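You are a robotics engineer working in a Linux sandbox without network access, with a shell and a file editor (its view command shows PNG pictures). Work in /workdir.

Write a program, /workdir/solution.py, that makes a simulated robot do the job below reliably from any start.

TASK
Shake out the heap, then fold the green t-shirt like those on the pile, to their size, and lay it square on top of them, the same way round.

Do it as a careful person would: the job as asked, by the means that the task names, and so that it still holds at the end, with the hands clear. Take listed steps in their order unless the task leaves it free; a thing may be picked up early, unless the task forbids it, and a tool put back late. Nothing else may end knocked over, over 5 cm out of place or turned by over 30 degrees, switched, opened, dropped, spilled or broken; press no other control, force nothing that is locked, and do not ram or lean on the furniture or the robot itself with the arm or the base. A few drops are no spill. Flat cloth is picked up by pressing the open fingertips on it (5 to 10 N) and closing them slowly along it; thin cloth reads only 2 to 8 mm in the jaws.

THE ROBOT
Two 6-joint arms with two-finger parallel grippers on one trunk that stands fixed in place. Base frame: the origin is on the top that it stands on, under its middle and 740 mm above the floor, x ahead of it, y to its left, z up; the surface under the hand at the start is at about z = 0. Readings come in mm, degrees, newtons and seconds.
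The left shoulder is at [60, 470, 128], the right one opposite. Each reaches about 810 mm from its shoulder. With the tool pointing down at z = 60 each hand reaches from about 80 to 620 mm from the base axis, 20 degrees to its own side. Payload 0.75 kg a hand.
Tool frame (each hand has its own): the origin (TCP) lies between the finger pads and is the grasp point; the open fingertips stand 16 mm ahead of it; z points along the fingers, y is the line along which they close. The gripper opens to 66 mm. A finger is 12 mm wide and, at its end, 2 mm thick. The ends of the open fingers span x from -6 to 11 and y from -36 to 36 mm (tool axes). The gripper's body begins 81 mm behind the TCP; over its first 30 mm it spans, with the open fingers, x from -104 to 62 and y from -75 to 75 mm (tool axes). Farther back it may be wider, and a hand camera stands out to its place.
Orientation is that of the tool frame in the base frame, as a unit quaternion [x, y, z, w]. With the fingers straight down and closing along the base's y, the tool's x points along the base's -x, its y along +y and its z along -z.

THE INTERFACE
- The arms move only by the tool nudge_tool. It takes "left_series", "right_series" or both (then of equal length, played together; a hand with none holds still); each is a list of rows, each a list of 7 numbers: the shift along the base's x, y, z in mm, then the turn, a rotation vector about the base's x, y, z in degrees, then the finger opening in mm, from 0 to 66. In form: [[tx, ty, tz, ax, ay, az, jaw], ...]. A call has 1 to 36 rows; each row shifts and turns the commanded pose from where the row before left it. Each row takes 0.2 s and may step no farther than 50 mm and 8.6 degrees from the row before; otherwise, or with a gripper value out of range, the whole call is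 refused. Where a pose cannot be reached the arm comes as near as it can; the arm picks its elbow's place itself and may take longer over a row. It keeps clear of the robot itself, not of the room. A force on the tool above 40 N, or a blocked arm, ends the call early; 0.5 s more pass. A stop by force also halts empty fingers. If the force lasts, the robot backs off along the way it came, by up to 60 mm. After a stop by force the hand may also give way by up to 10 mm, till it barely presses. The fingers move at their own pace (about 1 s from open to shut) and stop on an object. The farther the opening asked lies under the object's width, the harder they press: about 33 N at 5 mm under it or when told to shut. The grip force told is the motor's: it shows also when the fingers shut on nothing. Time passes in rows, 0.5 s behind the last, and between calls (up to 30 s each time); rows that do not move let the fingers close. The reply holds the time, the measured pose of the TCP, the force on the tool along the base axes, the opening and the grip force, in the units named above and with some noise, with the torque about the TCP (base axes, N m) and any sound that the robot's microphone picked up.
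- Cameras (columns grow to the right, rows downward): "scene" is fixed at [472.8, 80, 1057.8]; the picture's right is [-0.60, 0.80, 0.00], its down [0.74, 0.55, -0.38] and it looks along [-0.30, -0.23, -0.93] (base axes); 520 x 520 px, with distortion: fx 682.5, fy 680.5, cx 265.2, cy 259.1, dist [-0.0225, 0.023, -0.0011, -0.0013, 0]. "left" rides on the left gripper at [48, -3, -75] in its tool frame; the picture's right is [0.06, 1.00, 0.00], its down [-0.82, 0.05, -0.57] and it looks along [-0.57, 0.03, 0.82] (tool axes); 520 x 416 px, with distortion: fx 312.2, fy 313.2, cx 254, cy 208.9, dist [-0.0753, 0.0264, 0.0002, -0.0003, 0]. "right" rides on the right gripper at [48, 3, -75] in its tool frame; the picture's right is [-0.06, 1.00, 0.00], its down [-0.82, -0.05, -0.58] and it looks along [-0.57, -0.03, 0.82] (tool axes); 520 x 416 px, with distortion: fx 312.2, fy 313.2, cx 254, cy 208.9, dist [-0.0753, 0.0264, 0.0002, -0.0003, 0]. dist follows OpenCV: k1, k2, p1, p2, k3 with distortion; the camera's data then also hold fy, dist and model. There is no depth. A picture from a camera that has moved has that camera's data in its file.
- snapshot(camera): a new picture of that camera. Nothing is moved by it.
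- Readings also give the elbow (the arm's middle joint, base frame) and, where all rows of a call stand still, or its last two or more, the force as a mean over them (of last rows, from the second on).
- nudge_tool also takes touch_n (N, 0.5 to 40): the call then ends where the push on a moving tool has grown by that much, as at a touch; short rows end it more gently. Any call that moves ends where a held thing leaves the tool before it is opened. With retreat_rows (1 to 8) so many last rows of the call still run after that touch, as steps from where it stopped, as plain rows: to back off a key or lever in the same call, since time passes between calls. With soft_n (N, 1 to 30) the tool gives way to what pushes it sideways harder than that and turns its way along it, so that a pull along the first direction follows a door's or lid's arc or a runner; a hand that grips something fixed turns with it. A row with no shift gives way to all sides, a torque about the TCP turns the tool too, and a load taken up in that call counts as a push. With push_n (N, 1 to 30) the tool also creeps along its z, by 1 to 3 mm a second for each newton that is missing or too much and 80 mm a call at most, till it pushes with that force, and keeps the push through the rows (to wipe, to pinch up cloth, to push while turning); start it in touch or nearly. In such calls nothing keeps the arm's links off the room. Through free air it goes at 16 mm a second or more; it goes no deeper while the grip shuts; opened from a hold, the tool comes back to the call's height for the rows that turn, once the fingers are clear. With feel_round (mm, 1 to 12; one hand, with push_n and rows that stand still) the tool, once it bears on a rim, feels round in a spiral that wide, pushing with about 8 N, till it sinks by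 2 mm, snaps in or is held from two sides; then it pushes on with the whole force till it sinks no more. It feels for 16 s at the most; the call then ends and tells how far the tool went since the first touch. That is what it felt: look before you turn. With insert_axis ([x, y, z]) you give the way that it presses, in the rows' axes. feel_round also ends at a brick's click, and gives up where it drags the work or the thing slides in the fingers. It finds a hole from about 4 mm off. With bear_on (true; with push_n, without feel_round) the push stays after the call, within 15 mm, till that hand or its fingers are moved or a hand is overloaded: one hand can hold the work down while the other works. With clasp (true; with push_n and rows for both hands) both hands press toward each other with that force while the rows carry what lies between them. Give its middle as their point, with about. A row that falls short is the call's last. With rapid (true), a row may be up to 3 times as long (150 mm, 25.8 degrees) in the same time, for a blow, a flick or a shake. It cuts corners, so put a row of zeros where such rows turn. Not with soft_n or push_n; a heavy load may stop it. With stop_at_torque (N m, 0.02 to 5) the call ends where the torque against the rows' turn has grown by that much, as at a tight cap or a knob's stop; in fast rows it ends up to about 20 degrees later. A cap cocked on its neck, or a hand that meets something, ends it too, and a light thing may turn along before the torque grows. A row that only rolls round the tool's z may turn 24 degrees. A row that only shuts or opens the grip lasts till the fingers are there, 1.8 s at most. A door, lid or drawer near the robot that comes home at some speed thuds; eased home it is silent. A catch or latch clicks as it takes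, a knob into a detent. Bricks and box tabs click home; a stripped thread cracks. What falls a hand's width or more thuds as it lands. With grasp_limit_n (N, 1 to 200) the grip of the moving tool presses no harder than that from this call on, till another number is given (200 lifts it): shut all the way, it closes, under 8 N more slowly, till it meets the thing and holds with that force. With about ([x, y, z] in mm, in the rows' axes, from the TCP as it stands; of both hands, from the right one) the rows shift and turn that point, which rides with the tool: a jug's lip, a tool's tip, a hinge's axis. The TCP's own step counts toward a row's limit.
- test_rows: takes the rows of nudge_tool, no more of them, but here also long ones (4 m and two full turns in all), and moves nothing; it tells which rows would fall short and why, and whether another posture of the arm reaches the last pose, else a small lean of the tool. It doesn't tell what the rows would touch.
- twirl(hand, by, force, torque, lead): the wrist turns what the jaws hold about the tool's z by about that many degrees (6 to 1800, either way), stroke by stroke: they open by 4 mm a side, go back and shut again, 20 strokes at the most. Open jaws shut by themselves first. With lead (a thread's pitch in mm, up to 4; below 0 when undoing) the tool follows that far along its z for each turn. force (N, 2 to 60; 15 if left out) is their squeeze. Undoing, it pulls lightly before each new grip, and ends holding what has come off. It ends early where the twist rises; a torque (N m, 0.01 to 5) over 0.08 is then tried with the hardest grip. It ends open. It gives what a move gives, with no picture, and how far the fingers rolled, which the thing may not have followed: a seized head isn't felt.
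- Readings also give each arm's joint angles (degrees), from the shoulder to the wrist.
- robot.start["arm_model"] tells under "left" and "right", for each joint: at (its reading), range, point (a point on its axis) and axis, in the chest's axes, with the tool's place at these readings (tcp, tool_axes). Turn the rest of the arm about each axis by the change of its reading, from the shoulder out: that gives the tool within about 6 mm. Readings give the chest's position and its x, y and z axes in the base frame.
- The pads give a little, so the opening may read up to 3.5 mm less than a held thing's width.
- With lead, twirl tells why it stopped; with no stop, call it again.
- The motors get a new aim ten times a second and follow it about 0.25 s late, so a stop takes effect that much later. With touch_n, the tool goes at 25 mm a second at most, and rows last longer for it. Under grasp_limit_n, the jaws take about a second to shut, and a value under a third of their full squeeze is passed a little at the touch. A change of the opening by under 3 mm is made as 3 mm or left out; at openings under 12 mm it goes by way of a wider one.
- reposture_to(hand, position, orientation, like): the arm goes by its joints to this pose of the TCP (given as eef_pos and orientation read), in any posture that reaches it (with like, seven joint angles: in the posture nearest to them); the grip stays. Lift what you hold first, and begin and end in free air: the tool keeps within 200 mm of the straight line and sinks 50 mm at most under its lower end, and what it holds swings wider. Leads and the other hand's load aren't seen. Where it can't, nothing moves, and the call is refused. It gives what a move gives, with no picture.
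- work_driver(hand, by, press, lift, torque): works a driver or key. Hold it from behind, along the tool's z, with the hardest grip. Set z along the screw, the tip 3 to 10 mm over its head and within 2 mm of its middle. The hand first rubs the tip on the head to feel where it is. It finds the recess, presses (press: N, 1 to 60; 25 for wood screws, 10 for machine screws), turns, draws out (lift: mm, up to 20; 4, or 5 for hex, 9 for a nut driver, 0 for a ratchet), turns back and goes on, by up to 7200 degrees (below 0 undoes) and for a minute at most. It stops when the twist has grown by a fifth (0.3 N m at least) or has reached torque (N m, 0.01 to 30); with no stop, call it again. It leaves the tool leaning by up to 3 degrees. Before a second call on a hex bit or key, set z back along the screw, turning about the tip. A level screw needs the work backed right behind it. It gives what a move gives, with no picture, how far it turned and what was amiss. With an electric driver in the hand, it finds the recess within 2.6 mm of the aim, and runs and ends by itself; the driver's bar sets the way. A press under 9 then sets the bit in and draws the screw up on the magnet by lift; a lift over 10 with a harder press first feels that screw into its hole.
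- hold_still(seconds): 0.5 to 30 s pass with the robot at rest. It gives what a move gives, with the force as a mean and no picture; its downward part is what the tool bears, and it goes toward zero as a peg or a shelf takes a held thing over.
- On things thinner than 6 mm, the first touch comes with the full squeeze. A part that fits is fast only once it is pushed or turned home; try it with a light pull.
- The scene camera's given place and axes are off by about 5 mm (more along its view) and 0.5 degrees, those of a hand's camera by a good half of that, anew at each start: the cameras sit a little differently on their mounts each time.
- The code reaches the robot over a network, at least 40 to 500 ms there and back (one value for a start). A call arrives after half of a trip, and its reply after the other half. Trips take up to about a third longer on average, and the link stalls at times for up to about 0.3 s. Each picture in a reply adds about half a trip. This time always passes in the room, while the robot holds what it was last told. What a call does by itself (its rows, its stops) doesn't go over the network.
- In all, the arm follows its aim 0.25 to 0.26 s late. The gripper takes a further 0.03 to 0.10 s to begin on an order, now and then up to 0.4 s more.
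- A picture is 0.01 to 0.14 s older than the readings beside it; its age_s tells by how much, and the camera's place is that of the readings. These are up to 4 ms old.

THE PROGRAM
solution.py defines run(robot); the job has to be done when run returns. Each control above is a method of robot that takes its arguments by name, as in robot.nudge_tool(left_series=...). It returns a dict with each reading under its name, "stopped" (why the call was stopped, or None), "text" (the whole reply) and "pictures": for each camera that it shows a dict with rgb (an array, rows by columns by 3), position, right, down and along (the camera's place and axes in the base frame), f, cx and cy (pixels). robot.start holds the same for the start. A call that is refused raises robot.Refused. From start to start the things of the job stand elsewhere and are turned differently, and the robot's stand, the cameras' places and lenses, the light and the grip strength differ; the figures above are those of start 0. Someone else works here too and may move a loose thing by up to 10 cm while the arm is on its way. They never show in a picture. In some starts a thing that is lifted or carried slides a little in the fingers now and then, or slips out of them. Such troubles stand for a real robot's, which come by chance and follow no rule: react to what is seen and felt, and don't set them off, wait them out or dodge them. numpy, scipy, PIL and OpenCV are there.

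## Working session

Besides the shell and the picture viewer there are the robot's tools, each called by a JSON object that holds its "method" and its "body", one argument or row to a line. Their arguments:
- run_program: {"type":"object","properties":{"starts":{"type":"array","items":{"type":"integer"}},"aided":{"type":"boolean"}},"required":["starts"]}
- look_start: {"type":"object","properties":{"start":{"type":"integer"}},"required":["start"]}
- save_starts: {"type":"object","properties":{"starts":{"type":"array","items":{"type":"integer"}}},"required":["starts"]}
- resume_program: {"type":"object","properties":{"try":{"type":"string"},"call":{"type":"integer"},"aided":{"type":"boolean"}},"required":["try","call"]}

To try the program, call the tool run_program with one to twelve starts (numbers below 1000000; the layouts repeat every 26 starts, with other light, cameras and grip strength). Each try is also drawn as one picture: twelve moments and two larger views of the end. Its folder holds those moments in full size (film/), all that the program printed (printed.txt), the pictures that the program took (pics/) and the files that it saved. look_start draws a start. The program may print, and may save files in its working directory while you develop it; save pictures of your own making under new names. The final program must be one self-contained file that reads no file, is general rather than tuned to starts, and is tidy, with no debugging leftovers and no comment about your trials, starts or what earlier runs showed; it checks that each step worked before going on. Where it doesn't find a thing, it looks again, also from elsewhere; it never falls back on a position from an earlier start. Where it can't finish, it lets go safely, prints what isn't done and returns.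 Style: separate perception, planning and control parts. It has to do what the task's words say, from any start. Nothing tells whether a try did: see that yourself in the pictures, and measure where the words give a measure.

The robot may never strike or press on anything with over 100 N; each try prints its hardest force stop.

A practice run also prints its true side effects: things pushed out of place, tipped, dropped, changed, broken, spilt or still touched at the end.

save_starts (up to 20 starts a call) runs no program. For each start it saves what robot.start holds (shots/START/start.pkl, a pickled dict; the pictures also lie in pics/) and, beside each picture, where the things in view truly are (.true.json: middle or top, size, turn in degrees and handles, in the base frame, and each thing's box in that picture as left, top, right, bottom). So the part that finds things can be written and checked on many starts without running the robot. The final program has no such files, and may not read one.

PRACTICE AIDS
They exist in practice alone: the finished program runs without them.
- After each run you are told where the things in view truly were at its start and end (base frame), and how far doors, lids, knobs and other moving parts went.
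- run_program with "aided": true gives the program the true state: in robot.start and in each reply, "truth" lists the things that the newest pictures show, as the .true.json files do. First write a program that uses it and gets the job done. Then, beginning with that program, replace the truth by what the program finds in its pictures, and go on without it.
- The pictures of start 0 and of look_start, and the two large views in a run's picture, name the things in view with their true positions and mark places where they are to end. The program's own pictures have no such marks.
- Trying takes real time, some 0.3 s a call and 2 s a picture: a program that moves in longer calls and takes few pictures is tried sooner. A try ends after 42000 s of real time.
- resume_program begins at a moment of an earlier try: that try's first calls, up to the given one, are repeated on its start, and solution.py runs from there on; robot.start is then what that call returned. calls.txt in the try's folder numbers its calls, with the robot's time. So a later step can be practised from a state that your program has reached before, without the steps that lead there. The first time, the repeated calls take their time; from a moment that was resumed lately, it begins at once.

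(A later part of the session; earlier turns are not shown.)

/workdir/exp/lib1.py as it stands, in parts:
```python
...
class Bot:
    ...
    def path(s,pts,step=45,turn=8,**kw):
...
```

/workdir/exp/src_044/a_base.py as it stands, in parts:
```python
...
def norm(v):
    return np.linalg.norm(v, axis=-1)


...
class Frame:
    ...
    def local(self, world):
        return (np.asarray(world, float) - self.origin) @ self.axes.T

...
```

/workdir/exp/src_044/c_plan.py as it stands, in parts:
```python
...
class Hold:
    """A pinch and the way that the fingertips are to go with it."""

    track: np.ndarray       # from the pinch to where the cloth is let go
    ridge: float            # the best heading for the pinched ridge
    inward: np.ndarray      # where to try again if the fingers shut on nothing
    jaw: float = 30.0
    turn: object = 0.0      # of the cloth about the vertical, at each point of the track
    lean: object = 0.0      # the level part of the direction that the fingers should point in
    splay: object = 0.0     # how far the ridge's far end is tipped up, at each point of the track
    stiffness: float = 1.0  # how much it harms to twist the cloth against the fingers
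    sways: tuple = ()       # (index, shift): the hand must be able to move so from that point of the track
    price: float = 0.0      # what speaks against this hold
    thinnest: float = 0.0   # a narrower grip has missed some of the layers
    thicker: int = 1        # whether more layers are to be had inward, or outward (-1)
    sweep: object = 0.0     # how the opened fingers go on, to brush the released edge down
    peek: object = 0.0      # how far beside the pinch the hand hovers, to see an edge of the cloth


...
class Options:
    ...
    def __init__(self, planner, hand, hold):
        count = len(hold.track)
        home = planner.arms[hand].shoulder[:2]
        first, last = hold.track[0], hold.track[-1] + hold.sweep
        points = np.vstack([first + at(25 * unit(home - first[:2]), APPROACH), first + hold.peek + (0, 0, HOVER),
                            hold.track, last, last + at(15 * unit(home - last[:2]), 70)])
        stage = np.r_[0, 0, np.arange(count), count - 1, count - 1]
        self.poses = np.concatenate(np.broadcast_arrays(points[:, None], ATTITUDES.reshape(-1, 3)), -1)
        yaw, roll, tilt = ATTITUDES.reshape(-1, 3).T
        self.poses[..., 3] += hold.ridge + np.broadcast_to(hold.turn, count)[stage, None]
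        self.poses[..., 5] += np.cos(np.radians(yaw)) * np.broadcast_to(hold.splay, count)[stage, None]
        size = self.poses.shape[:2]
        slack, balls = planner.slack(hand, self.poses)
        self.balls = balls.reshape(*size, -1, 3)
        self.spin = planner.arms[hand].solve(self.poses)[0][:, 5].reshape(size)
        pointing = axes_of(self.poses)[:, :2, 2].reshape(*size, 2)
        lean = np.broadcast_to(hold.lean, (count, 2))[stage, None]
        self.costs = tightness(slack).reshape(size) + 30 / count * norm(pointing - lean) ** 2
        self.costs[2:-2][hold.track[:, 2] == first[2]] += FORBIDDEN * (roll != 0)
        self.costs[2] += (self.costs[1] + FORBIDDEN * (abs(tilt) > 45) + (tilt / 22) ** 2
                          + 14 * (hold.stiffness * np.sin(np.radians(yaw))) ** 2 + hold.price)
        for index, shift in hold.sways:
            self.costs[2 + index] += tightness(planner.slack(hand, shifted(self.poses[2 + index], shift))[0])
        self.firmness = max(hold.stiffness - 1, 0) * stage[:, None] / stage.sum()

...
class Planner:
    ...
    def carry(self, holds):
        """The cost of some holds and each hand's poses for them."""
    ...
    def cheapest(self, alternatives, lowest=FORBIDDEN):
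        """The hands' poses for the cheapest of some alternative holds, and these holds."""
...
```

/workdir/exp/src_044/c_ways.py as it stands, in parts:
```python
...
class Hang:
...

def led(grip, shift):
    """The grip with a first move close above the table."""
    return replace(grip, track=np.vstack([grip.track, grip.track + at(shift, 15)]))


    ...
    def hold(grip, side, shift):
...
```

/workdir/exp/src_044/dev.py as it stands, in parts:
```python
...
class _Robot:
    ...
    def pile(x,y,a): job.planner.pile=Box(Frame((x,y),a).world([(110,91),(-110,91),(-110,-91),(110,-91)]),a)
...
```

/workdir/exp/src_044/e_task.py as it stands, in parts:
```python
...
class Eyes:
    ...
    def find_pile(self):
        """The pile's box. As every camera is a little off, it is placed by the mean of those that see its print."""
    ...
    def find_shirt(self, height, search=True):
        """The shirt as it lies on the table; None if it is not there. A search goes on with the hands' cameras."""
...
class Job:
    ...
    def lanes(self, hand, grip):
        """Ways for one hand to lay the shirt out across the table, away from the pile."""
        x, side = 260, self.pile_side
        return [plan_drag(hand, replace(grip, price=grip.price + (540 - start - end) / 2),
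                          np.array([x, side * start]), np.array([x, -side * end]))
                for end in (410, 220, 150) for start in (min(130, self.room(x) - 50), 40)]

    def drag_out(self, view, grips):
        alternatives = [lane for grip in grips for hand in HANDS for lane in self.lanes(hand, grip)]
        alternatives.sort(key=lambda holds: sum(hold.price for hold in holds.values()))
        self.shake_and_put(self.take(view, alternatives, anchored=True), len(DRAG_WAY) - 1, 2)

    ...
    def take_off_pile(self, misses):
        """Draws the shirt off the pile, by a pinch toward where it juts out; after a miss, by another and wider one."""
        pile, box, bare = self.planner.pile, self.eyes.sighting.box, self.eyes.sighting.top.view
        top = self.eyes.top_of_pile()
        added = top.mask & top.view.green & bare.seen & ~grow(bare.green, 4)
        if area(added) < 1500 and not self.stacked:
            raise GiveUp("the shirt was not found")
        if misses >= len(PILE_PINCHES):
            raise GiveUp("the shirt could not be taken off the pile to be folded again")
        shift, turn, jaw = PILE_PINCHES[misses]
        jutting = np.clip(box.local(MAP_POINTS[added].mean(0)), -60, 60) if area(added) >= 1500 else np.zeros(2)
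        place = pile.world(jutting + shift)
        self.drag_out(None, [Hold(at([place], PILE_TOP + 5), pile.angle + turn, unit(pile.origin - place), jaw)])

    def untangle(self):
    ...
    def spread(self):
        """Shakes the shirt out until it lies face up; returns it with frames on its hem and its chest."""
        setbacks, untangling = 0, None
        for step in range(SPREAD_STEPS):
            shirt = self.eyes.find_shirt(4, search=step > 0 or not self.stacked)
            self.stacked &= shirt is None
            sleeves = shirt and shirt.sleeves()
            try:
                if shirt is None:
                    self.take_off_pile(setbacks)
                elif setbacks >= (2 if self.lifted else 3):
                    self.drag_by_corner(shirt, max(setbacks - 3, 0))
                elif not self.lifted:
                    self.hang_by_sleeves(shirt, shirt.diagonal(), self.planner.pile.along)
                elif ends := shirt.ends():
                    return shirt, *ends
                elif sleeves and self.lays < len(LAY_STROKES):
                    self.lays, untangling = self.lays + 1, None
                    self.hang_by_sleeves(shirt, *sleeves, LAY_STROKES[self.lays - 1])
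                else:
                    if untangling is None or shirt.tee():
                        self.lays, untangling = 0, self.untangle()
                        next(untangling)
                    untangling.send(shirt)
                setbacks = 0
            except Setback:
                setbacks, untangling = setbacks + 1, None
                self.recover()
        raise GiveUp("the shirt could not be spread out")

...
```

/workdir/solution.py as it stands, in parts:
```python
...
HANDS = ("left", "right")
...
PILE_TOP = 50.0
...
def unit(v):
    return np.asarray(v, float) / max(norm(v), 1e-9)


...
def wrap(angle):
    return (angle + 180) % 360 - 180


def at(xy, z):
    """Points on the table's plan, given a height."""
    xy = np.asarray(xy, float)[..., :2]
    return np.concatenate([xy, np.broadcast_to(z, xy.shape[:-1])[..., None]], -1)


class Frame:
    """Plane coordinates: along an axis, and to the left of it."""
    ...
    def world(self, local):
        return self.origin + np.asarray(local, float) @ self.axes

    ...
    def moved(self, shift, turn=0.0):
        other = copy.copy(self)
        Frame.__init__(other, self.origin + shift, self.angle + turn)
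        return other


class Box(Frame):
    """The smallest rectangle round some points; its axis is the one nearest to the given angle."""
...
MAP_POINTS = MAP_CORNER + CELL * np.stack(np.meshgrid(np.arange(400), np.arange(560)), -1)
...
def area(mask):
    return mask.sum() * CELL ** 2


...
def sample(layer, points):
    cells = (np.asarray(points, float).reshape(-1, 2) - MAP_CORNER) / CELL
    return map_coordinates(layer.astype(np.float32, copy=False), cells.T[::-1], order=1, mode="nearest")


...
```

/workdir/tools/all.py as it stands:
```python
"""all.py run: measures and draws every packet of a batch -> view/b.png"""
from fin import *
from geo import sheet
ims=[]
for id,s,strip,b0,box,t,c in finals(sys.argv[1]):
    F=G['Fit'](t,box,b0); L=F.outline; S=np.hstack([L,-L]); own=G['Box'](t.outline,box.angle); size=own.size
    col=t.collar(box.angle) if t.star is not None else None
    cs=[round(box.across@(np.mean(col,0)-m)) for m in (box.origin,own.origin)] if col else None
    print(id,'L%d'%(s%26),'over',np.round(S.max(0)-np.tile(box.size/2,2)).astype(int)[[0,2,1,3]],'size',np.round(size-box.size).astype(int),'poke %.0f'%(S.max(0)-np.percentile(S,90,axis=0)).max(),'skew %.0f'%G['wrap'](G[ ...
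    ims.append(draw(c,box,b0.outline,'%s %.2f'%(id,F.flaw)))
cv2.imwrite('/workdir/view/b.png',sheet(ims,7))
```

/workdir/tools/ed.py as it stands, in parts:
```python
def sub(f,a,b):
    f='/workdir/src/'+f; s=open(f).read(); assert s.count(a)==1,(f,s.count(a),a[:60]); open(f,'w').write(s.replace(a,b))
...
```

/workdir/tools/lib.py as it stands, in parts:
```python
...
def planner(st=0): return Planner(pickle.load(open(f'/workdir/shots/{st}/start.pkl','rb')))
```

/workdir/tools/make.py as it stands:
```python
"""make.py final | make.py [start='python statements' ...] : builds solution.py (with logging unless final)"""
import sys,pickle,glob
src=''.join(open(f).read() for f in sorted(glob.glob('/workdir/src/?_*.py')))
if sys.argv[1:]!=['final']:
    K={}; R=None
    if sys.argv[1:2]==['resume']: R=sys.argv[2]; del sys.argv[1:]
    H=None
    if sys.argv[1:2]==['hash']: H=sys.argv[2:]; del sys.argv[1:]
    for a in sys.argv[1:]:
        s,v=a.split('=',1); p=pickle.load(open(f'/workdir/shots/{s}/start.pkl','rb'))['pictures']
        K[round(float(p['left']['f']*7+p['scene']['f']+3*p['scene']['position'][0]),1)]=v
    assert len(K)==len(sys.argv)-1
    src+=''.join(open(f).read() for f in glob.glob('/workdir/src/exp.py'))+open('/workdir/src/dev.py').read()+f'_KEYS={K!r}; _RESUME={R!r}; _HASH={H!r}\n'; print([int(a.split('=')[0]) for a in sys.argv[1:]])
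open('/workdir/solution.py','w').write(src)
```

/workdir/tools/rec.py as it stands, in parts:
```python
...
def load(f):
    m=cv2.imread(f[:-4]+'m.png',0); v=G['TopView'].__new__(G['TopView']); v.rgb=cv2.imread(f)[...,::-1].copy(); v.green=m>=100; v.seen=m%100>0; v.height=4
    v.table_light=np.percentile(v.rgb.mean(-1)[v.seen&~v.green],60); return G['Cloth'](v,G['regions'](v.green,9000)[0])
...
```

View /workdir/view/b.png

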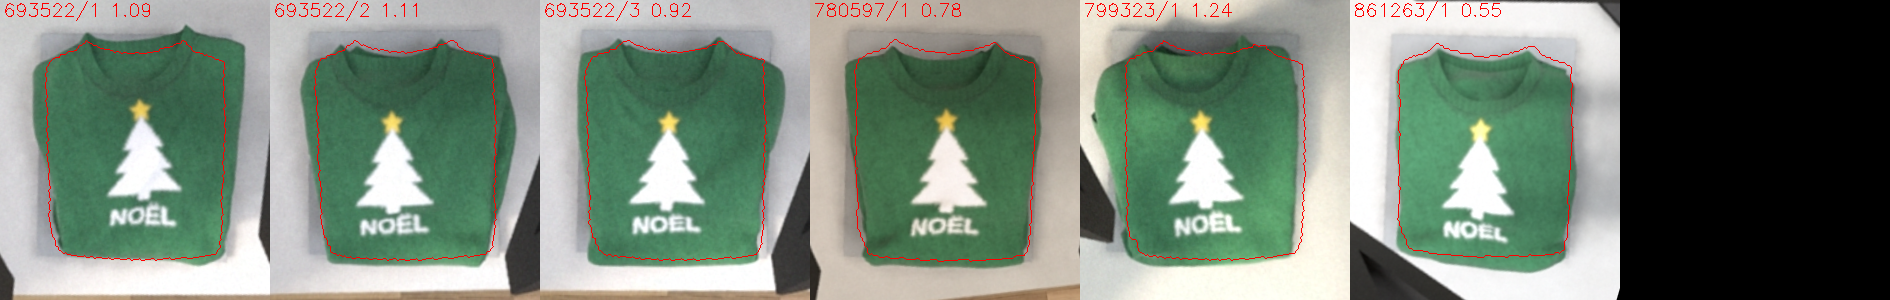

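View /workdir/view/a.png

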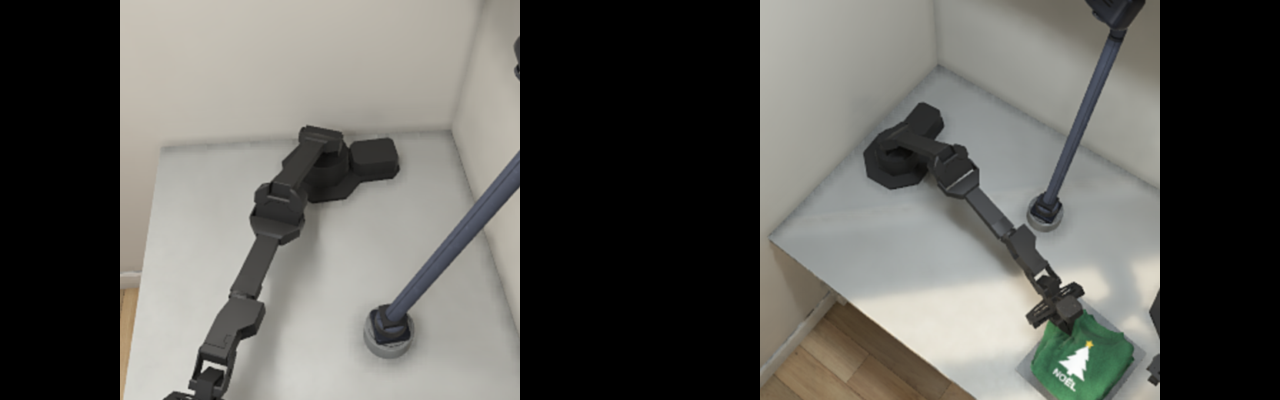

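```bash
cd /workdir/tools; export OMP_NUM_THREADS=1; cat > _e.py <<'E'
from ed import sub
sub('c_plan.py','''    sways: tuple = ()  ''','''    upright: float = 1.0    # how much it harms to pinch with leaning fingers
    sways: tuple = ()  ''')
sub('c_plan.py','''FORBIDDEN * (abs(tilt) > 45) + (tilt / 22) ** 2
''','''FORBIDDEN * (abs(tilt) > 45) + (hold.upright * tilt / 22) ** 2
''')
sub('c_ways.py','''def led(grip, shift):''','''def pile_grip(pile, place, turn, jaw):
    """A pinch at this place on the pile, from straight above: leaning fingers would shove the pile along."""
    point = pile.world(place)
    return Hold(at([point], PILE_TOP + 5), pile.angle + turn, unit(pile.origin - point), jaw, upright=50)


def led(grip, shift):''')
sub('e_task.py','''    def drag_out(self, view, grips):
        alternatives = [lane for grip in grips for hand in HANDS for''','''    def drag_out(self, view, grips, hands=HANDS):
        alternatives = [lane for grip in grips for hand in hands for''')
sub('e_task.py','''        place = pile.world(jutting + shift)
        self.drag_out(None, [Hold(at([place], PILE_TOP + 5), pile.angle + turn, unit(pile.origin - place), jaw)])
''','''        self.drag_out(None, [pile_grip(pile, jutting + shift, turn, jaw)], [self.pile_hand])
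''')
sub('e_task.py','''            shirt = self.eyes.find_shirt(4, search=step > 0 or not self.stacked)
''','''            if self.stacked and step > 0:
                with suppress(Setback):
                    self.planner.pile = self.eyes.find_pile()
            shirt = self.eyes.find_shirt(4, search=step > 0 or not self.stacked)
''')
E
python3 _e.py; python3 make.py final
cat > _c.py <<'E'
import sys,glob,json,pickle,numpy as np,types,collections
sys.path.insert(0,'/workdir'); sys.dont_write_bytecode=True
from solution import *
seen={}
for d in sorted(glob.glob('/workdir/shots/*')):
    s=int(d.split('/')[-1])
    for f in glob.glob(d+'/**/*.true.json',recursive=True):
        j=json.load(open(f)); T=j if isinstance(j,list) else j.get('things') or j.get('truth') or []
        for t in T:
            if t['name'].startswith('folded') and t['centre'][2]>30: seen.setdefault(s%26,(d,t))
print(len(seen))
part=int(sys.argv[1]); rng=np.random.default_rng(1)
for L in sorted(seen)[part::2]:
    d,t=seen[L]; job=Job(types.SimpleNamespace(start=pickle.load(open(d+'/start.pkl','rb'))))
    a=wrap(t['yaw']+90); p0=Box(Frame(t['centre'][:2],a).world([(110,91),(-110,91),(-110,-91),(110,-91)]),a); o=[]
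    for push in (0,90) if L in (0,3,4,6,10,11,13,14,16,18,20,22,25) else (0,):
        job.planner.pile=pile=p0.moved(np.array([0,-push]))
        for place,turn in (((10,0),0),((70,60),0),((70,-60),0),((-50,60),90),((-50,-60),0)):
            alts=job.lanes(job.pile_hand,pile_grip(pile,np.array(place),turn,32)); alts.sort(key=lambda h:sum(x.price for x in h.values()))
            try:
                w,h=job.planner.cheapest(alts); c=job.planner.carry(h)[0]; w=w[job.pile_hand]; o.append('%d/t%d/e%d'%(c,w[2,5],w[-3,1]))
            except Setback: o.append('NONE')
    print(L,np.round(t['centre'][:2]),*o)
E
(python3 _c.py 0 > /tmp/o0 2>&1 & python3 _c.py 1 > /tmp/o1 2>&1; wait); cat /tmp/o0 /tmp/o1
```

```text
25
0 [375. 288.] 108/t0/e-220 108/t0/e-220 110/t0/e-220 111/t0/e-220 108/t0/e-220 155/t0/e-220 155/t0/e-220 155/t0/e-220 157/t0/e-220 155/t0/e-220
2 [293. 265.] 114/t0/e-220 114/t0/e-220 743/t-11/e-220 114/t0/e-220 113/t0/e-220
4 [312. 275.] 121/t0/e-220 121/t0/e-220 751/t-11/e-220 124/t0/e-220 121/t0/e-220 154/t0/e-220 154/t0/e-220 155/t0/e-220 157/t0/e-220 154/t0/e-220
6 [288. 268.] 127/t0/e-220 127/t0/e-220 758/t-11/e-220 129/t0/e-220 127/t0/e-220 154/t0/e-220 154/t0/e-220 155/t0/e-220 157/t0/e-220 155/t0/e-220
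9 [329. 292.] 108/t0/e-220 108/t0/e-220 113/t0/e-220 109/t0/e-220 108/t0/e-220
11 [329. 367.] 108/t0/e-220 114/t0/e-220 110/t0/e-220 108/t0/e-220 107/t0/e-220 107/t0/e-220 108/t0/e-220 111/t0/e-220 108/t0/e-220 107/t0/e-220
13 [306. 324.] 109/t0/e-220 108/t0/e-220 740/t-11/e-220 110/t0/e-220 108/t0/e-220 143/t0/e-220 143/t0/e-220 145/t0/e-220 145/t0/e-220 143/t0/e-220
15 [ 167. -267.] 738/t-11/e220 109/t0/e220 738/t-11/e220 113/t0/e220 5746/t-33/e220
17 [302. 280.] 108/t0/e-220 108/t0/e-220 737/t-11/e-220 109/t0/e-220 107/t0/e-220
19 [ 133. -251.] 747/t-11/e220 118/t0/e220 748/t-11/e220 120/t0/e220 5754/t-33/e220
21 [  53. -236.] 743/t-11/e220 113/t0/e220 2620/t-22/e220 114/t0/e220 2626/t-22/e220
23 [278. 294.] 110/t0/e-220 110/t0/e-220 741/t-11/e-220 109/t0/e-220 108/t0/e-220
25 [372. 315.] 108/t0/e-220 108/t0/e-220 111/t0/e-220 110/t0/e-220 108/t0/e-220 137/t0/e-220 137/t0/e-220 137/t0/e-220 139/t0/e-220 137/t0/e-220
25
1 [  80. -240.] 744/t-11/e220 114/t0/e220 2624/t-22/e220 117/t0/e220 2623/t-22/e220
3 [341. 308.] 108/t0/e-220 108/t0/e-220 113/t0/e-220 110/t0/e-220 108/t0/e-220 143/t0/e-220 143/t0/e-220 144/t0/e-220 145/t0/e-220 143/t0/e-220
5 [319. 275.] 108/t0/e-220 108/t0/e-220 113/t0/e-220 109/t0/e-220 108/t0/e-220
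7 [ 202. -261.] 117/t0/e220 114/t0/e220 117/t0/e220 116/t0/e220 2624/t-22/e220
10 [346. 314.] 107/t0/e-220 107/t0/e-220 111/t0/e-220 109/t0/e-220 107/t0/e-220 132/t0/e-220 132/t0/e-220 133/t0/e-220 133/t0/e-220 132/t0/e-220
12 [347. 259.] 113/t0/e-220 113/t0/e-220 115/t0/e-220 114/t0/e-220 113/t0/e-220
14 [329. 338.] 109/t0/e-220 108/t0/e-220 738/t-11/e-220 110/t0/e-220 109/t0/e-220 139/t0/e-220 139/t0/e-220 140/t0/e-220 141/t0/e-220 139/t0/e-220
16 [322. 291.] 110/t0/e-220 110/t0/e-220 739/t-11/e-220 113/t0/e-220 110/t0/e-220 155/t0/e-220 155/t0/e-220 155/t0/e-220 157/t0/e-220 155/t0/e-220
18 [316. 279.] 118/t0/e-220 118/t0/e-220 746/t-11/e-220 120/t0/e-220 118/t0/e-220 154/t0/e-220 154/t0/e-220 155/t0/e-220 157/t0/e-220 154/t0/e-220
20 [341. 348.] 108/t0/e-220 108/t0/e-220 114/t0/e-220 110/t0/e-220 108/t0/e-220 129/t0/e-220 129/t0/e-220 131/t0/e-220 132/t0/e-220 129/t0/e-220
22 [408. 308.] 107/t0/e-220 107/t0/e-220 108/t0/e-220 109/t0/e-220 107/t0/e-220 134/t0/e-220 134/t0/e-220 134/t0/e-220 135/t0/e-220 134/t0/e-220
24 [363. 242.] 121/t0/e-220 121/t0/e-220 121/t0/e-220 122/t0/e-220 121/t0/e-220
```

```bash
cd /workdir/tools; export OMP_NUM_THREADS=1; cat > _e.py <<'E'
from ed import sub
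sub('c_ways.py','''def pile_grip(pile, place, turn, jaw):
    """A pinch at this place on the pile, from straight above: leaning fingers would shove the pile along."""
    point = pile.world(place)
    return Hold(at([point], PILE_TOP + 5), pile.angle + turn, unit(pile.origin - point), jaw, upright=50)
''','''def pile_grips(pile, place, shoulder, turn, jaw):
    """Pinches at a place on the pile or farther from the shoulder, from above: leaning fingers would shove the pile."""
    away = unit(place - pile.local(shoulder[:2]))
    points = [pile.world(np.clip(place + distance * away, -60, 60)) for distance in (0, 30, 60, 90)]
    return [Hold(at([point], PILE_TOP + 5), pile.angle + turn, unit(pile.origin - point), jaw,
                 upright=15, price=norm(point - points[0])) for point in points]
''')
sub('e_task.py','''        jutting = np.clip(box.local(MAP_POINTS[added].mean(0)), -60, 60) if area(added) >= 1500 else np.zeros(2)
        self.drag_out(None, [pile_grip(pile, jutting + shift, turn, jaw)], [self.pile_hand])
''','''        jutting = np.clip(box.local(MAP_POINTS[added].mean(0)), -50, 50) if area(added) >= 1500 else np.zeros(2)
        hand = self.pile_hand
        self.drag_out(None, pile_grips(pile, jutting + shift, self.planner.arms[hand].shoulder, turn, jaw), [hand])
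''')
E
python3 _e.py; python3 make.py final
sed -i 's/alts=job.lanes(job.pile_hand,pile_grip(pile,np.array(place),turn,32));/alts=[l for g in pile_grips(pile,np.array(place),job.planner.arms[job.pile_hand].shoulder,turn,32) for l in job.lanes(job.pile_hand,g)];/; s/sorted(seen)\[part::2\]/[1,2,5,7,15,19,21,22][part::2]/' _c.py
(python3 _c.py 0 > /tmp/o0 2>&1 & python3 _c.py 1 > /tmp/o1 2>&1; wait); cat /tmp/o0 /tmp/o1; awk 'length>120' ../solution.py; grep -n "def unit" -A3 ../src/a_base.py; grep -n "def tightness" -A4 ../src/*.py
python3 make.py resume 'pile(319,275,170); job.planner.pile=job.eyes.find_pile(); job.stacked=True; SPREAD_STEPS=2; job.spread()'
```

```text
25
1 [  80. -240.] 147/t0/e220 114/t0/e220 203/t0/e220 117/t0/e220 201/t0/e220
5 [319. 275.] 108/t0/e-220 108/t0/e-220 112/t0/e-220 109/t0/e-220 108/t0/e-220
15 [ 167. -267.] 141/t0/e220 109/t0/e220 154/t0/e220 113/t0/e220 205/t0/e220
21 [  53. -236.] 145/t0/e220 113/t0/e220 192/t0/e220 114/t0/e220 206/t0/e220
25
2 [293. 265.] 114/t0/e-220 113/t0/e-220 139/t0/e-220 114/t0/e-220 113/t0/e-220
7 [ 202. -261.] 117/t0/e220 114/t0/e220 118/t0/e220 116/t0/e220 206/t0/e220
19 [ 133. -251.] 149/t0/e220 118/t0/e220 168/t0/e220 120/t0/e220 212/t0/e220
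22 [408. 308.] 107/t0/e-220 107/t0/e-220 107/t0/e-220 109/t0/e-220 107/t0/e-220 134/t0/e-220 134/t0/e-220 134/t0/e-220 135/t0/e-220 134/t0/e-220
48:def unit(v):
49-    return np.asarray(v, float) / max(norm(v), 1e-9)
50-
51-
../src/c_plan.py:58:def tightness(slack):
../src/c_plan.py-59-    """The cost of having only this much room."""
../src/c_plan.py-60-    return np.where(slack < 0, FORBIDDEN - 100 * slack, 3 * np.exp(-np.maximum(slack, 0) / 8))
../src/c_plan.py-61-
../src/c_plan.py-62-
[]
```

{"method": "resume_program", "body": {
  "try": "045_start799323",
  "call": 107
}}

```text
start 799323: the program ran to its end; ended at 278 s after 22 calls; force stops 0; side effects: none; picture: runs/046_start799323/film.png
truly, at the start (base frame, mm): green t-shirt middle [268.0, -141.0, 32.0], its own corners (two of the hem, then the upper outer ends) [[340.0, -175.0, 1.0], [272.0, -148.0, 1.0], [271.0, -31.0, 1.0], [279.0, -235.0, 1.0]], the middle of its top edge [205.0, -82.0, 5.0], 20% lying open; folded green t-shirt middle [319.0, 275.0, 39.0], turned 80.0 degrees; folded green t-shirt middle [309.0, 278.0, 18.0], turned 77.0 degrees; pile board middle [313.0, 271.0, 4.0], turned 78.0 degrees
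truly, at the end (base frame, mm): green t-shirt middle [327.0, 259.0, 64.0], its own corners (two of the hem, then the upper outer ends) [[256.0, 201.0, 51.0], [258.0, 320.0, 52.0], [302.0, 259.0, 67.0], [264.0, 298.0, 68.0]], the middle of its top edge [218.0, 272.0, 51.0], 29% lying open; folded green t-shirt middle [319.0, 275.0, 39.0], turned 80.0 degrees; pile board middle [313.0, 271.0, 4.0], turned 78.0 degrees
CRASH KeyError('im')
```

```bash
cd /workdir/tools; grep -v "^     " ../runs/046_start799323/log.txt | cut -c1-170 | head -12; python3 make.py resume '_S.update(im=np.zeros((9,9,3),np.uint8),look="x"); pile(319,275,170); job.eyes.sighting=job.eyes.sight_pile(at(job.planner.pile.grid(30),50)); job.stacked=True; SPREAD_STEPS=2; job.spread()'
```

```text
RESUME ['stopped', 'text', 'clock', 'chest position', 'chest axes', 'pictures', 'arm_model'] []
pile(319,275,170); job.planner.pile=job.eyes.find_pile(); job.stacked=True; SPREAD_STEPS=2; job.spread()
PILE #6 ([318, 259], 175.2, [239, 219], 'star', [38, 0], 7) true None
PILE close [331, 265] 175.2 true None
LOOK #18 NONE
STEP take_off_pile
TOP #20 pile None
  plan cost inf cpu 0.0
  plan cost inf cpu 0.0
  plan cost inf cpu 0.0
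  plan cost inf cpu 0.0
  plan cost inf cpu 0.0
[]
```

{"method": "resume_program", "body": {
  "try": "045_start799323",
  "call": 107
}}

```text
start 799323: the program ran to its end; ended at 349 s after 59 calls; force stops 0; side effects: none; picture: runs/047_start799323/film.png
truly, at the start (base frame, mm): green t-shirt middle [268.0, -141.0, 32.0], its own corners (two of the hem, then the upper outer ends) [[340.0, -175.0, 1.0], [272.0, -148.0, 1.0], [271.0, -31.0, 1.0], [279.0, -235.0, 1.0]], the middle of its top edge [205.0, -82.0, 5.0], 20% lying open; folded green t-shirt middle [319.0, 275.0, 39.0], turned 80.0 degrees; folded green t-shirt middle [309.0, 278.0, 18.0], turned 77.0 degrees; pile board middle [313.0, 271.0, 4.0], turned 78.0 degrees
truly, at the end (base frame, mm): green t-shirt middle [276.0, -84.0, 17.0], its own corners (two of the hem, then the upper outer ends) [[301.0, 31.0, 2.0], [329.0, 117.0, 5.0], [215.0, -60.0, 9.0], [254.0, -85.0, 1.0]], the middle of its top edge [196.0, -168.0, 9.0], 29% lying open; folded green t-shirt middle [319.0, 275.0, 39.0], turned 80.0 degrees; folded green t-shirt middle [309.0, 278.0, 18.0], turned 77.0 degrees; pile board middle [313.0, 271.0, 4.0], turned 78.0 degrees
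CRASH GiveUp('the shirt could not be spread out')
```

```bash
cd /workdir/tools; python3 make.py final; grep -v "^     [^!]" ../runs/047_start799323/log.txt | cut -c1-170 | head -50
```

```text
RESUME ['stopped', 'text', 'clock', 'chest position', 'chest axes', 'pictures', 'arm_model'] []
_S.update(im=np.zeros((9,9,3),np.uint8),look="x"); pile(319,275,170); job.eyes.sighting=job.eyes.sight_pile(at(job.planner.pile.grid(30),50)); job.stacked=True; SPREAD_ST
PILE #6 ([318, 259], 175.2, [238, 219], 'star', [38, 0], 0) true None
LOOK #8 NONE
STEP take_off_pile
TOP #10 pile None
  plan cost inf cpu 0.0
  plan cost inf cpu 0.0
  plan cost inf cpu 0.0
  plan cost inf cpu 0.0
  plan cost inf cpu 0.0
  plan cost inf cpu 0.0
  plan cost 108.6 cpu 0.7 ('l', [309, 277, 5, 0, 0], [260, -220, 5, -48, 0])
  plan cost inf cpu 0.0
settle #13 t253.8 w49 | l [307,277,70] c[309,277,65,5,0,0] F[1,0,3] w32.5
press #17 t258.8 w117 | l [308,276,61] c[309,277,65,5,0,0] F[1,-1,6] w32.5
  shut #18 t264.6 w196 | l [309,276,60] c[309,277,65,5,0,0] F[0,1,9] w4.7/3
carry #19 t267.8 w230 | l [264,130,491] c[260,130,503,5,-48,0] F[-4,4,-8] w2.5
shake #20 t270.9 w251 | l [263,128,494] c[260,130,503,5,-48,0] F[-3,4,-9] w2.5 | r [326,-441,216] c[330,-440,220,6,0,0] F[0,0,-4] w66.0
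carry #21 t275.9 w288 | l [264,-214,9] c[260,-220,18,5,-48,0] F[-3,7,6] w2.5
let_go #23 t279.1 w323 | l [257,-202,57] c[256,-206,88,5,-48,0] F[3,-9,-2] w14.6
PILE #25 ([317, 274], 170.1, [220, 181], 'star', [24, 0], 11) true None
PILE close [314, 264] 170.1 true None
LOOK #32 centre [291, -58] area 36440 print 528 star None diag 326
STEP drag_by_corner
  plan cost inf cpu 0.0
  plan cost 35.9 cpu 0.9 ('r', [332, 99, 61, 0, 22], [260, -410, 61, 12, 11])
  offset #35 [332, 99] [8, 16] exp [0, 0] agree 0.98 
settle #37 t312.6 w376 | r [322,75,3] c[324,85,9,61,0,22] F[-4,-10,0] w37.8
press #39 t315.0 w395 | r [326,82,-1] c[324,85,9,61,0,22] F[-4,-9,6] w37.8
  shut #40 t320.8 w435 | r [329,87,-2] c[324,85,9,61,0,22] F[-3,-8,9] w0.0/2
settle #42 t324.0 w457 | r [322,75,2] c[324,74,9,61,0,22] F[0,2,2] w38.1
press #44 t326.5 w474 | r [323,77,-1] c[324,74,9,61,0,22] F[-4,-8,7] w37.8
  shut #45 t328.2 w487 | r [329,75,-2] c[324,74,9,61,0,22] F[-4,-8,8] w0.0/20
settle #48 t332.7 w519 | r [324,69,1] c[329,68,9,61,0,22] F[-2,-2,1] w37.8
press #50 t335.2 w537 | r [326,71,0] c[329,68,9,61,0,22] F[-4,-7,8] w37.8
  shut #51 t337.1 w550 | r [334,69,-2] c[329,68,9,61,0,22] F[-3,-8,9] w0.0/19
settle #54 t341.6 w581 | r [328,62,3] c[331,61,9,61,0,22] F[-1,1,2] w38.1
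press #56 t344.0 w600 | r [329,65,0] c[331,61,9,61,0,22] F[-4,-8,6] w37.8
  shut #57 t345.8 w613 | r [336,64,-2] c[331,61,9,61,0,22] F[-4,-8,8] w0.0/20
SETBACK in pinch : the fingers did not get the cloth
STEP recover
Traceback (most recent call last):
  File "solution.py", line 1942, in _resume
    try: exec(_RESUME,G)
  File "<string>", line 1, in <module>
  File "solution.py", line 1651, in spread
    raise GiveUp("the shirt could not be spread out")
<run_path>.GiveUp: the shirt could not be spread out
```

```bash
cd /workdir/runs/047_start799323; ls . film pics | tr '\n' ' ' | cut -c1-900; python3 - <<'E'
import cv2,numpy as np,glob
F=sorted(glob.glob('film/*.png'))[-2:]
ims=[cv2.imread('look_032g.png')]+[cv2.imread(sorted(glob.glob('pics/*right.png'))[-1])]+[cv2.imread(f)[:,120:520] for f in F]
ims=[cv2.resize(i,(int(i.shape[1]*480/i.shape[0]),480)) for i in ims]
cv2.imwrite('/workdir/view/a.png',np.hstack(ims))
E
```

```text
.: calls.txt film film.png log.txt look_032.png look_032g.png look_032m.png pics printed.txt solution.py top_1.png xg.png  film: 00_215s.png 01_229s.png 02_238s.png 03_251s.png 04_265s.png 05_279s.png 06_297s.png 07_303s.png 08_303s.png 09_321s.png 10_339s.png 11_349s.png  pics: 136_left.json 136_left.png 137_right.json 137_right.png 140_left.json 140_left.png 142_left.json 142_left.png 144_scene.json 144_scene.png 146_left.json 146_left.png 164_left.json 164_left.png 166_left.json 166_left.png 169_right.json 169_right.png 171_scene.json 171_scene.png 172_scene.json 172_scene.png 175_right.json 175_right.png 
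```

View /workdir/view/a.png

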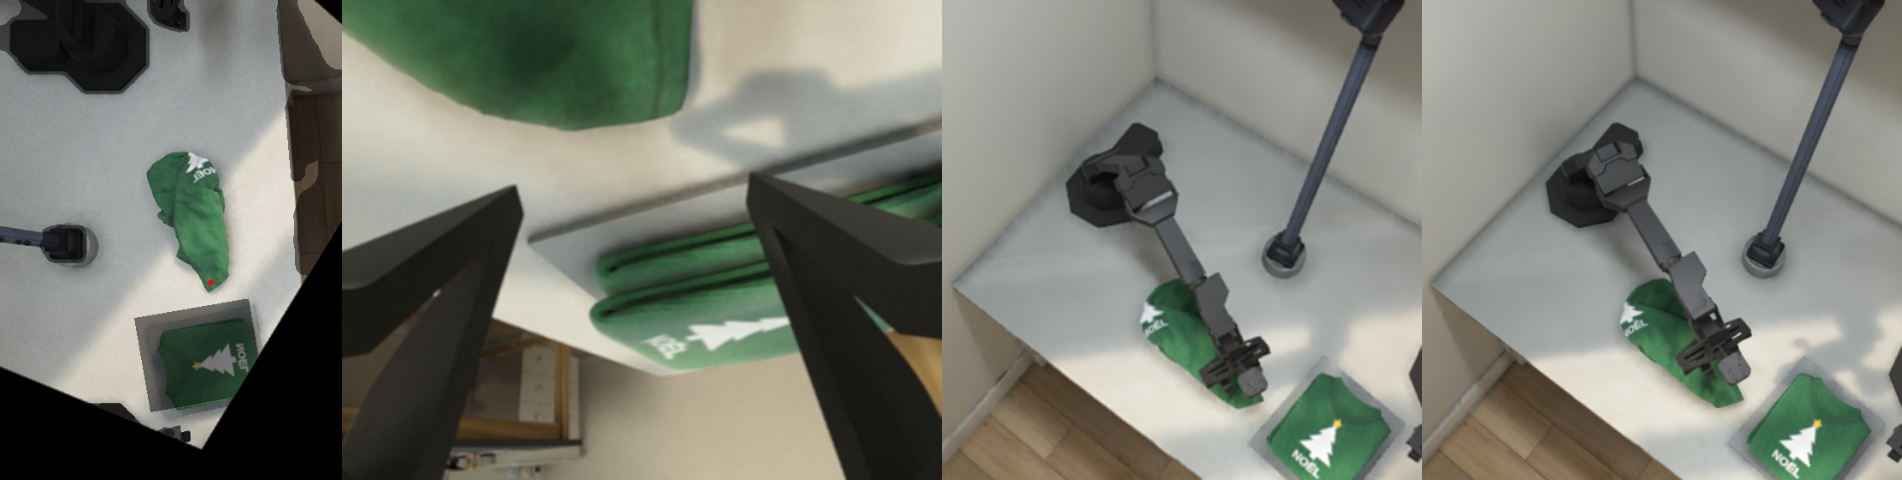

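```bash
cd /workdir; grep -c "development only" solution.py; awk 'length>120' solution.py | wc -l; cp -r src exp/src_048; cp solution.py exp/final_048.py; python3 -c "
import random; s=random.sample(range(600000,1000000),7); print(s,[x%26 for x in s])"
```

```text
0
0
[761632, 753963, 747438, 721874, 677111, 845128, 988593] [14, 15, 16, 10, 19, 24, 21]
```

{"method": "run_program", "body": {
  "starts": [613851,688388,867036]
}}

```text
start 613851: the program ran to its end; ended at 588 s after 310 calls; force stops 0; side effects: none; picture: runs/048_start613851/film.png
truly, at the start (base frame, mm): green t-shirt middle [220.0, -133.0, 32.0], its own corners (two of the hem, then the upper outer ends) [[295.0, -107.0, 1.0], [228.0, -134.0, 1.0], [146.0, -51.0, 1.0], [294.0, -192.0, 1.0]], the middle of its top edge [134.0, -134.0, 5.0], 20% lying open; folded green t-shirt middle [302.0, 280.0, 39.0], turned 87.0 degrees; folded green t-shirt middle [292.0, 281.0, 18.0], turned 85.0 degrees; pile board middle [296.0, 275.0, 4.0], turned 86.0 degrees
truly, at the end (base frame, mm): green t-shirt middle [305.0, 279.0, 66.0], its own corners (two of the hem, then the upper outer ends) [[208.0, 219.0, 56.0], [229.0, 356.0, 55.0], [274.0, 265.0, 60.0], [233.0, 311.0, 72.0]], the middle of its top edge [198.0, 273.0, 51.0], 27% lying open; folded green t-shirt middle [302.0, 280.0, 39.0], turned 87.0 degrees; folded green t-shirt middle [292.0, 281.0, 18.0], turned 85.0 degrees; pile board middle [296.0, 276.0, 4.0], turned 86.0 degrees
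Starting over: the shirt does not lie neatly on the pile
Starting over: the fingers caught a layer too many

start 688388: the program ran to its end; ended at 231 s after 108 calls; force stops 0; side effects: none; picture: runs/048_start688388/film.png
truly, at the start (base frame, mm): green t-shirt middle [187.0, -74.0, 32.0], its own corners (two of the hem, then the upper outer ends) [[266.0, -73.0, 1.0], [193.0, -78.0, 1.0], [142.0, 27.0, 1.0], [238.0, -153.0, 1.0]], the middle of its top edge [104.0, -48.0, 5.0], 21% lying open; folded green t-shirt middle [347.0, 259.0, 39.0], turned 83.0 degrees; folded green t-shirt middle [337.0, 263.0, 18.0], turned 80.0 degrees; pile board middle [341.0, 255.0, 4.0], turned 82.0 degrees
truly, at the end (base frame, mm): green t-shirt middle [357.0, 254.0, 65.0], its own corners (two of the hem, then the upper outer ends) [[271.0, 193.0, 56.0], [284.0, 320.0, 55.0], [315.0, 234.0, 63.0], [324.0, 291.0, 76.0]], the middle of its top edge [243.0, 268.0, 51.0], 28% lying open; folded green t-shirt middle [337.0, 263.0, 18.0], turned 80.0 degrees; pile board middle [341.0, 255.0, 4.0], turned 82.0 degrees

start 867036: the program ran to its end; ended at 362 s after 201 calls; force stops 0; side effects: none; picture: runs/048_start867036/film.png
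truly, at the start (base frame, mm): green t-shirt middle [297.0, -177.0, 32.0], its own corners (two of the hem, then the upper outer ends) [[372.0, -205.0, 1.0], [302.0, -183.0, 1.0], [292.0, -67.0, 1.0], [316.0, -269.0, 1.0]], the middle of its top edge [230.0, -122.0, 5.0], 21% lying open; folded green t-shirt middle [329.0, 338.0, 39.0], turned 113.0 degrees; folded green t-shirt middle [322.0, 331.0, 18.0], turned 111.0 degrees; pile board middle [326.0, 332.0, 4.0], turned 112.0 degrees
truly, at the end (base frame, mm): green t-shirt middle [333.0, 342.0, 66.0], its own corners (two of the hem, then the upper outer ends) [[300.0, 263.0, 65.0], [254.0, 403.0, 63.0], [308.0, 316.0, 64.0], [253.0, 338.0, 62.0]], the middle of its top edge [222.0, 293.0, 47.0], 30% lying open; folded green t-shirt middle [322.0, 332.0, 18.0], turned 109.0 degrees; pile board middle [327.0, 333.0, 4.0], turned 111.0 degrees
Starting over: the fingers caught a layer too many
```

```bash
cd /workdir/tools; export OMP_NUM_THREADS=1; python3 all.py 048
```

```text
613851/1 L17 over [ 9  5 16 20] size [ 9 32] poke 15 skew 2 fill 0.86 pleat 0.03 star [-2.  4.] collar [13, 19] flaw 1.29 box [219. 180.]
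613851/2 L17 over [ 1 -2 12 13] size [-1 24] poke 10 skew -1 fill 0.85 pleat 0.01 star [7. 4.] collar [10, 13] flaw 0.96 box [219. 180.]
688388/1 L12 over [ 6  5 13  6] size [ 7 18] poke 12 skew -0 fill 0.86 pleat -0.02 star [ 5. -3.] collar [5, 4] flaw 0.76 box [218. 181.]
867036/1 L14 over [14  0  6 14] size [14 20] poke 10 skew -2 fill 0.88 pleat -0.02 star [10. -1.] collar [1, 5] flaw 0.80 box [222. 184.]
```

View /workdir/view/b.png

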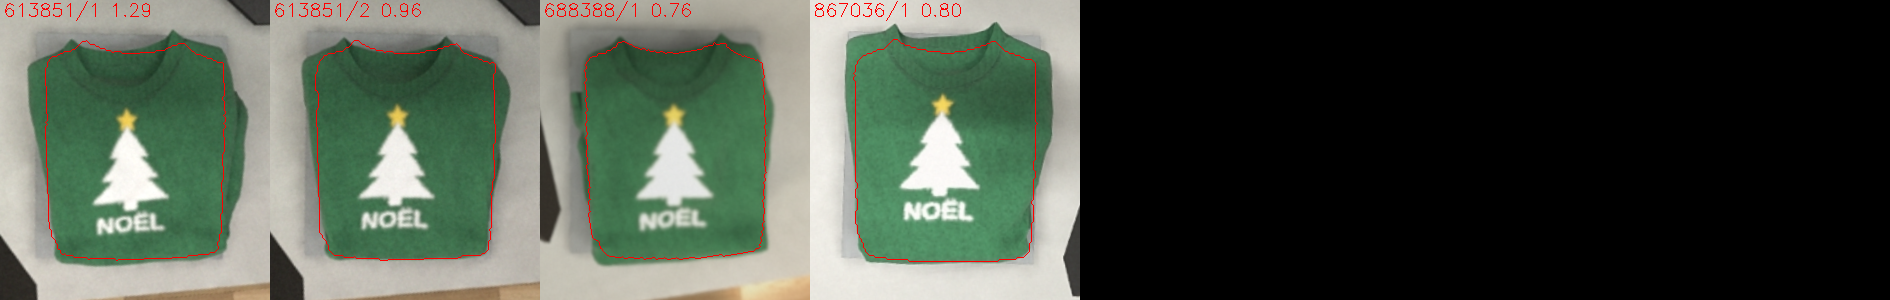

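{"method": "run_program", "body": {
  "starts": [927702,952996,761632]
}}

```text
start 927702: the program ran to its end; ended at 285 s after 144 calls; force stops 0; side effects: none; picture: runs/049_start927702/film.png
truly, at the start (base frame, mm): green t-shirt middle [232.0, -160.0, 32.0], its own corners (two of the hem, then the upper outer ends) [[311.0, -158.0, 1.0], [238.0, -164.0, 1.0], [185.0, -60.0, 1.0], [284.0, -239.0, 1.0]], the middle of its top edge [148.0, -135.0, 5.0], 20% lying open; folded green t-shirt middle [408.0, 308.0, 39.0], turned 87.0 degrees; folded green t-shirt middle [398.0, 305.0, 18.0], turned 84.0 degrees; pile board middle [402.0, 304.0, 4.0], turned 85.0 degrees
truly, at the end (base frame, mm): green t-shirt middle [428.0, 307.0, 66.0], its own corners (two of the hem, then the upper outer ends) [[362.0, 239.0, 68.0], [360.0, 334.0, 64.0], [402.0, 283.0, 63.0], [352.0, 342.0, 71.0]], the middle of its top edge [314.0, 304.0, 51.0], 28% lying open; folded green t-shirt middle [410.0, 302.0, 39.0], turned 90.0 degrees; folded green t-shirt middle [397.0, 297.0, 18.0], turned 87.0 degrees; pile board middle [401.0, 301.0, 4.0], turned 86.0 degrees

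start 952996: the program ran to its end; ended at 1011 s after 519 calls; force stops 0; side effects: none; picture: runs/049_start952996/film.png
truly, at the start (base frame, mm): green t-shirt middle [220.0, -56.0, 32.0], its own corners (two of the hem, then the upper outer ends) [[296.0, -80.0, 1.0], [225.0, -62.0, 1.0], [209.0, 54.0, 1.0], [244.0, -147.0, 1.0]], the middle of its top edge [150.0, -5.0, 5.0], 21% lying open; folded green t-shirt middle [316.0, 279.0, 39.0], turned 106.0 degrees; folded green t-shirt middle [307.0, 270.0, 18.0], turned 103.0 degrees; pile board middle [312.0, 273.0, 4.0], turned 105.0 degrees
truly, at the end (base frame, mm): green t-shirt middle [327.0, 279.0, 67.0], its own corners (two of the hem, then the upper outer ends) [[252.0, 224.0, 57.0], [252.0, 288.0, 60.0], [299.0, 257.0, 55.0], [294.0, 269.0, 87.0]], the middle of its top edge [223.0, 235.0, 51.0], 28% lying open; folded green t-shirt middle [320.0, 275.0, 39.0], turned 111.0 degrees; folded green t-shirt middle [311.0, 269.0, 18.0], turned 106.0 degrees; pile board middle [313.0, 273.0, 4.0], turned 105.0 degrees
Starting over: the shirt does not lie neatly on the pile
Starting over: the shirt does not lie neatly on the pile

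start 761632: the program ran to its end; ended at 233 s after 116 calls; force stops 0; side effects: none; picture: runs/049_start761632/film.png
truly, at the start (base frame, mm): green t-shirt middle [297.0, -177.0, 32.0], its own corners (two of the hem, then the upper outer ends) [[372.0, -205.0, 1.0], [302.0, -183.0, 1.0], [292.0, -67.0, 1.0], [316.0, -269.0, 1.0]], the middle of its top edge [230.0, -122.0, 5.0], 21% lying open; folded green t-shirt middle [329.0, 338.0, 39.0], turned 113.0 degrees; folded green t-shirt middle [322.0, 331.0, 18.0], turned 111.0 degrees; pile board middle [326.0, 332.0, 4.0], turned 112.0 degrees
truly, at the end (base frame, mm): green t-shirt middle [347.0, 339.0, 66.0], its own corners (two of the hem, then the upper outer ends) [[303.0, 255.0, 55.0], [248.0, 343.0, 58.0], [323.0, 312.0, 55.0], [282.0, 339.0, 76.0]], the middle of its top edge [244.0, 299.0, 51.0], 28% lying open; folded green t-shirt middle [330.0, 337.0, 39.0], turned 113.0 degrees; folded green t-shirt middle [323.0, 329.0, 18.0], turned 110.0 degrees; pile board middle [328.0, 330.0, 4.0], turned 111.0 degrees
```

```bash
cd /workdir; cmp solution.py exp/final_048.py && echo same; cd tools; export OMP_NUM_THREADS=1; timeout 40 python3 all.py 049
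```

```text
same
761632/1 L14 over [-4  8 10 -2] size [4 8] poke 10 skew -1 fill 0.90 pleat -0.01 star [-4. -4.] collar [10, 5] flaw 0.65 box [220. 184.]
927702/1 L22 over [-4 15 12  5] size [ 8 17] poke 12 skew 1 fill 0.86 pleat -0.02 star [-2. -7.] collar [3, 2] flaw 0.79 box [221. 181.]
952996/1 L18 over [-6  3  0 24] size [-6 19] poke 12 skew 0 fill 0.87 pleat 0.01 star [1. 7.] collar [1, 14] flaw 0.94 box [221. 182.]
952996/2 L18 over [-8 11 22 -6] size [ 2 16] poke 8 skew 4 fill 0.90 pleat 0.07 star [-7. 28.] collar None flaw 1.59 box [221. 181.]
952996/3 L18 over [ 5 -1  2  5] size [4 7] poke 10 skew 2 fill 0.89 pleat -0.01 star [11.  7.] collar [5, 4] flaw 0.62 box [221. 181.]
```

View /workdir/view/b.png

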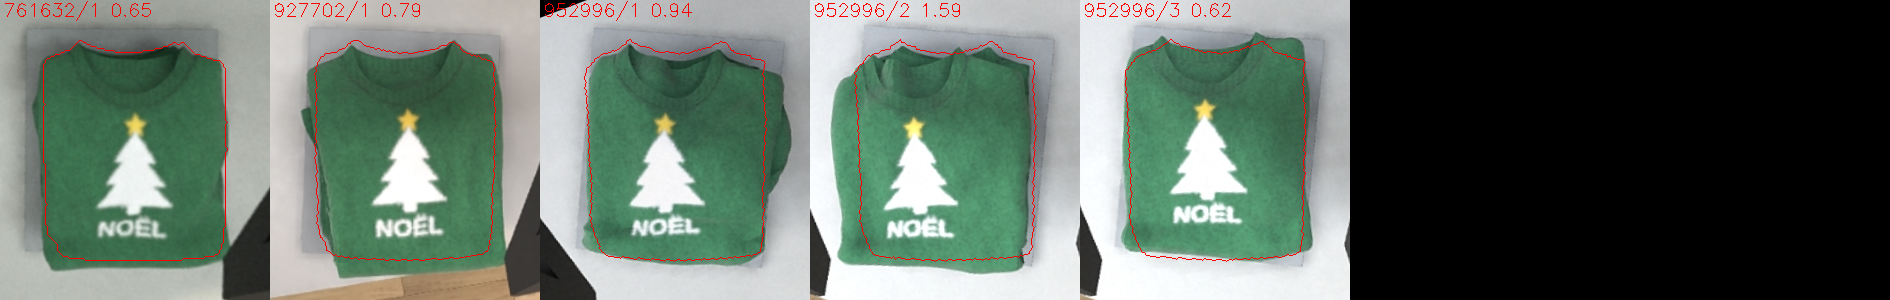

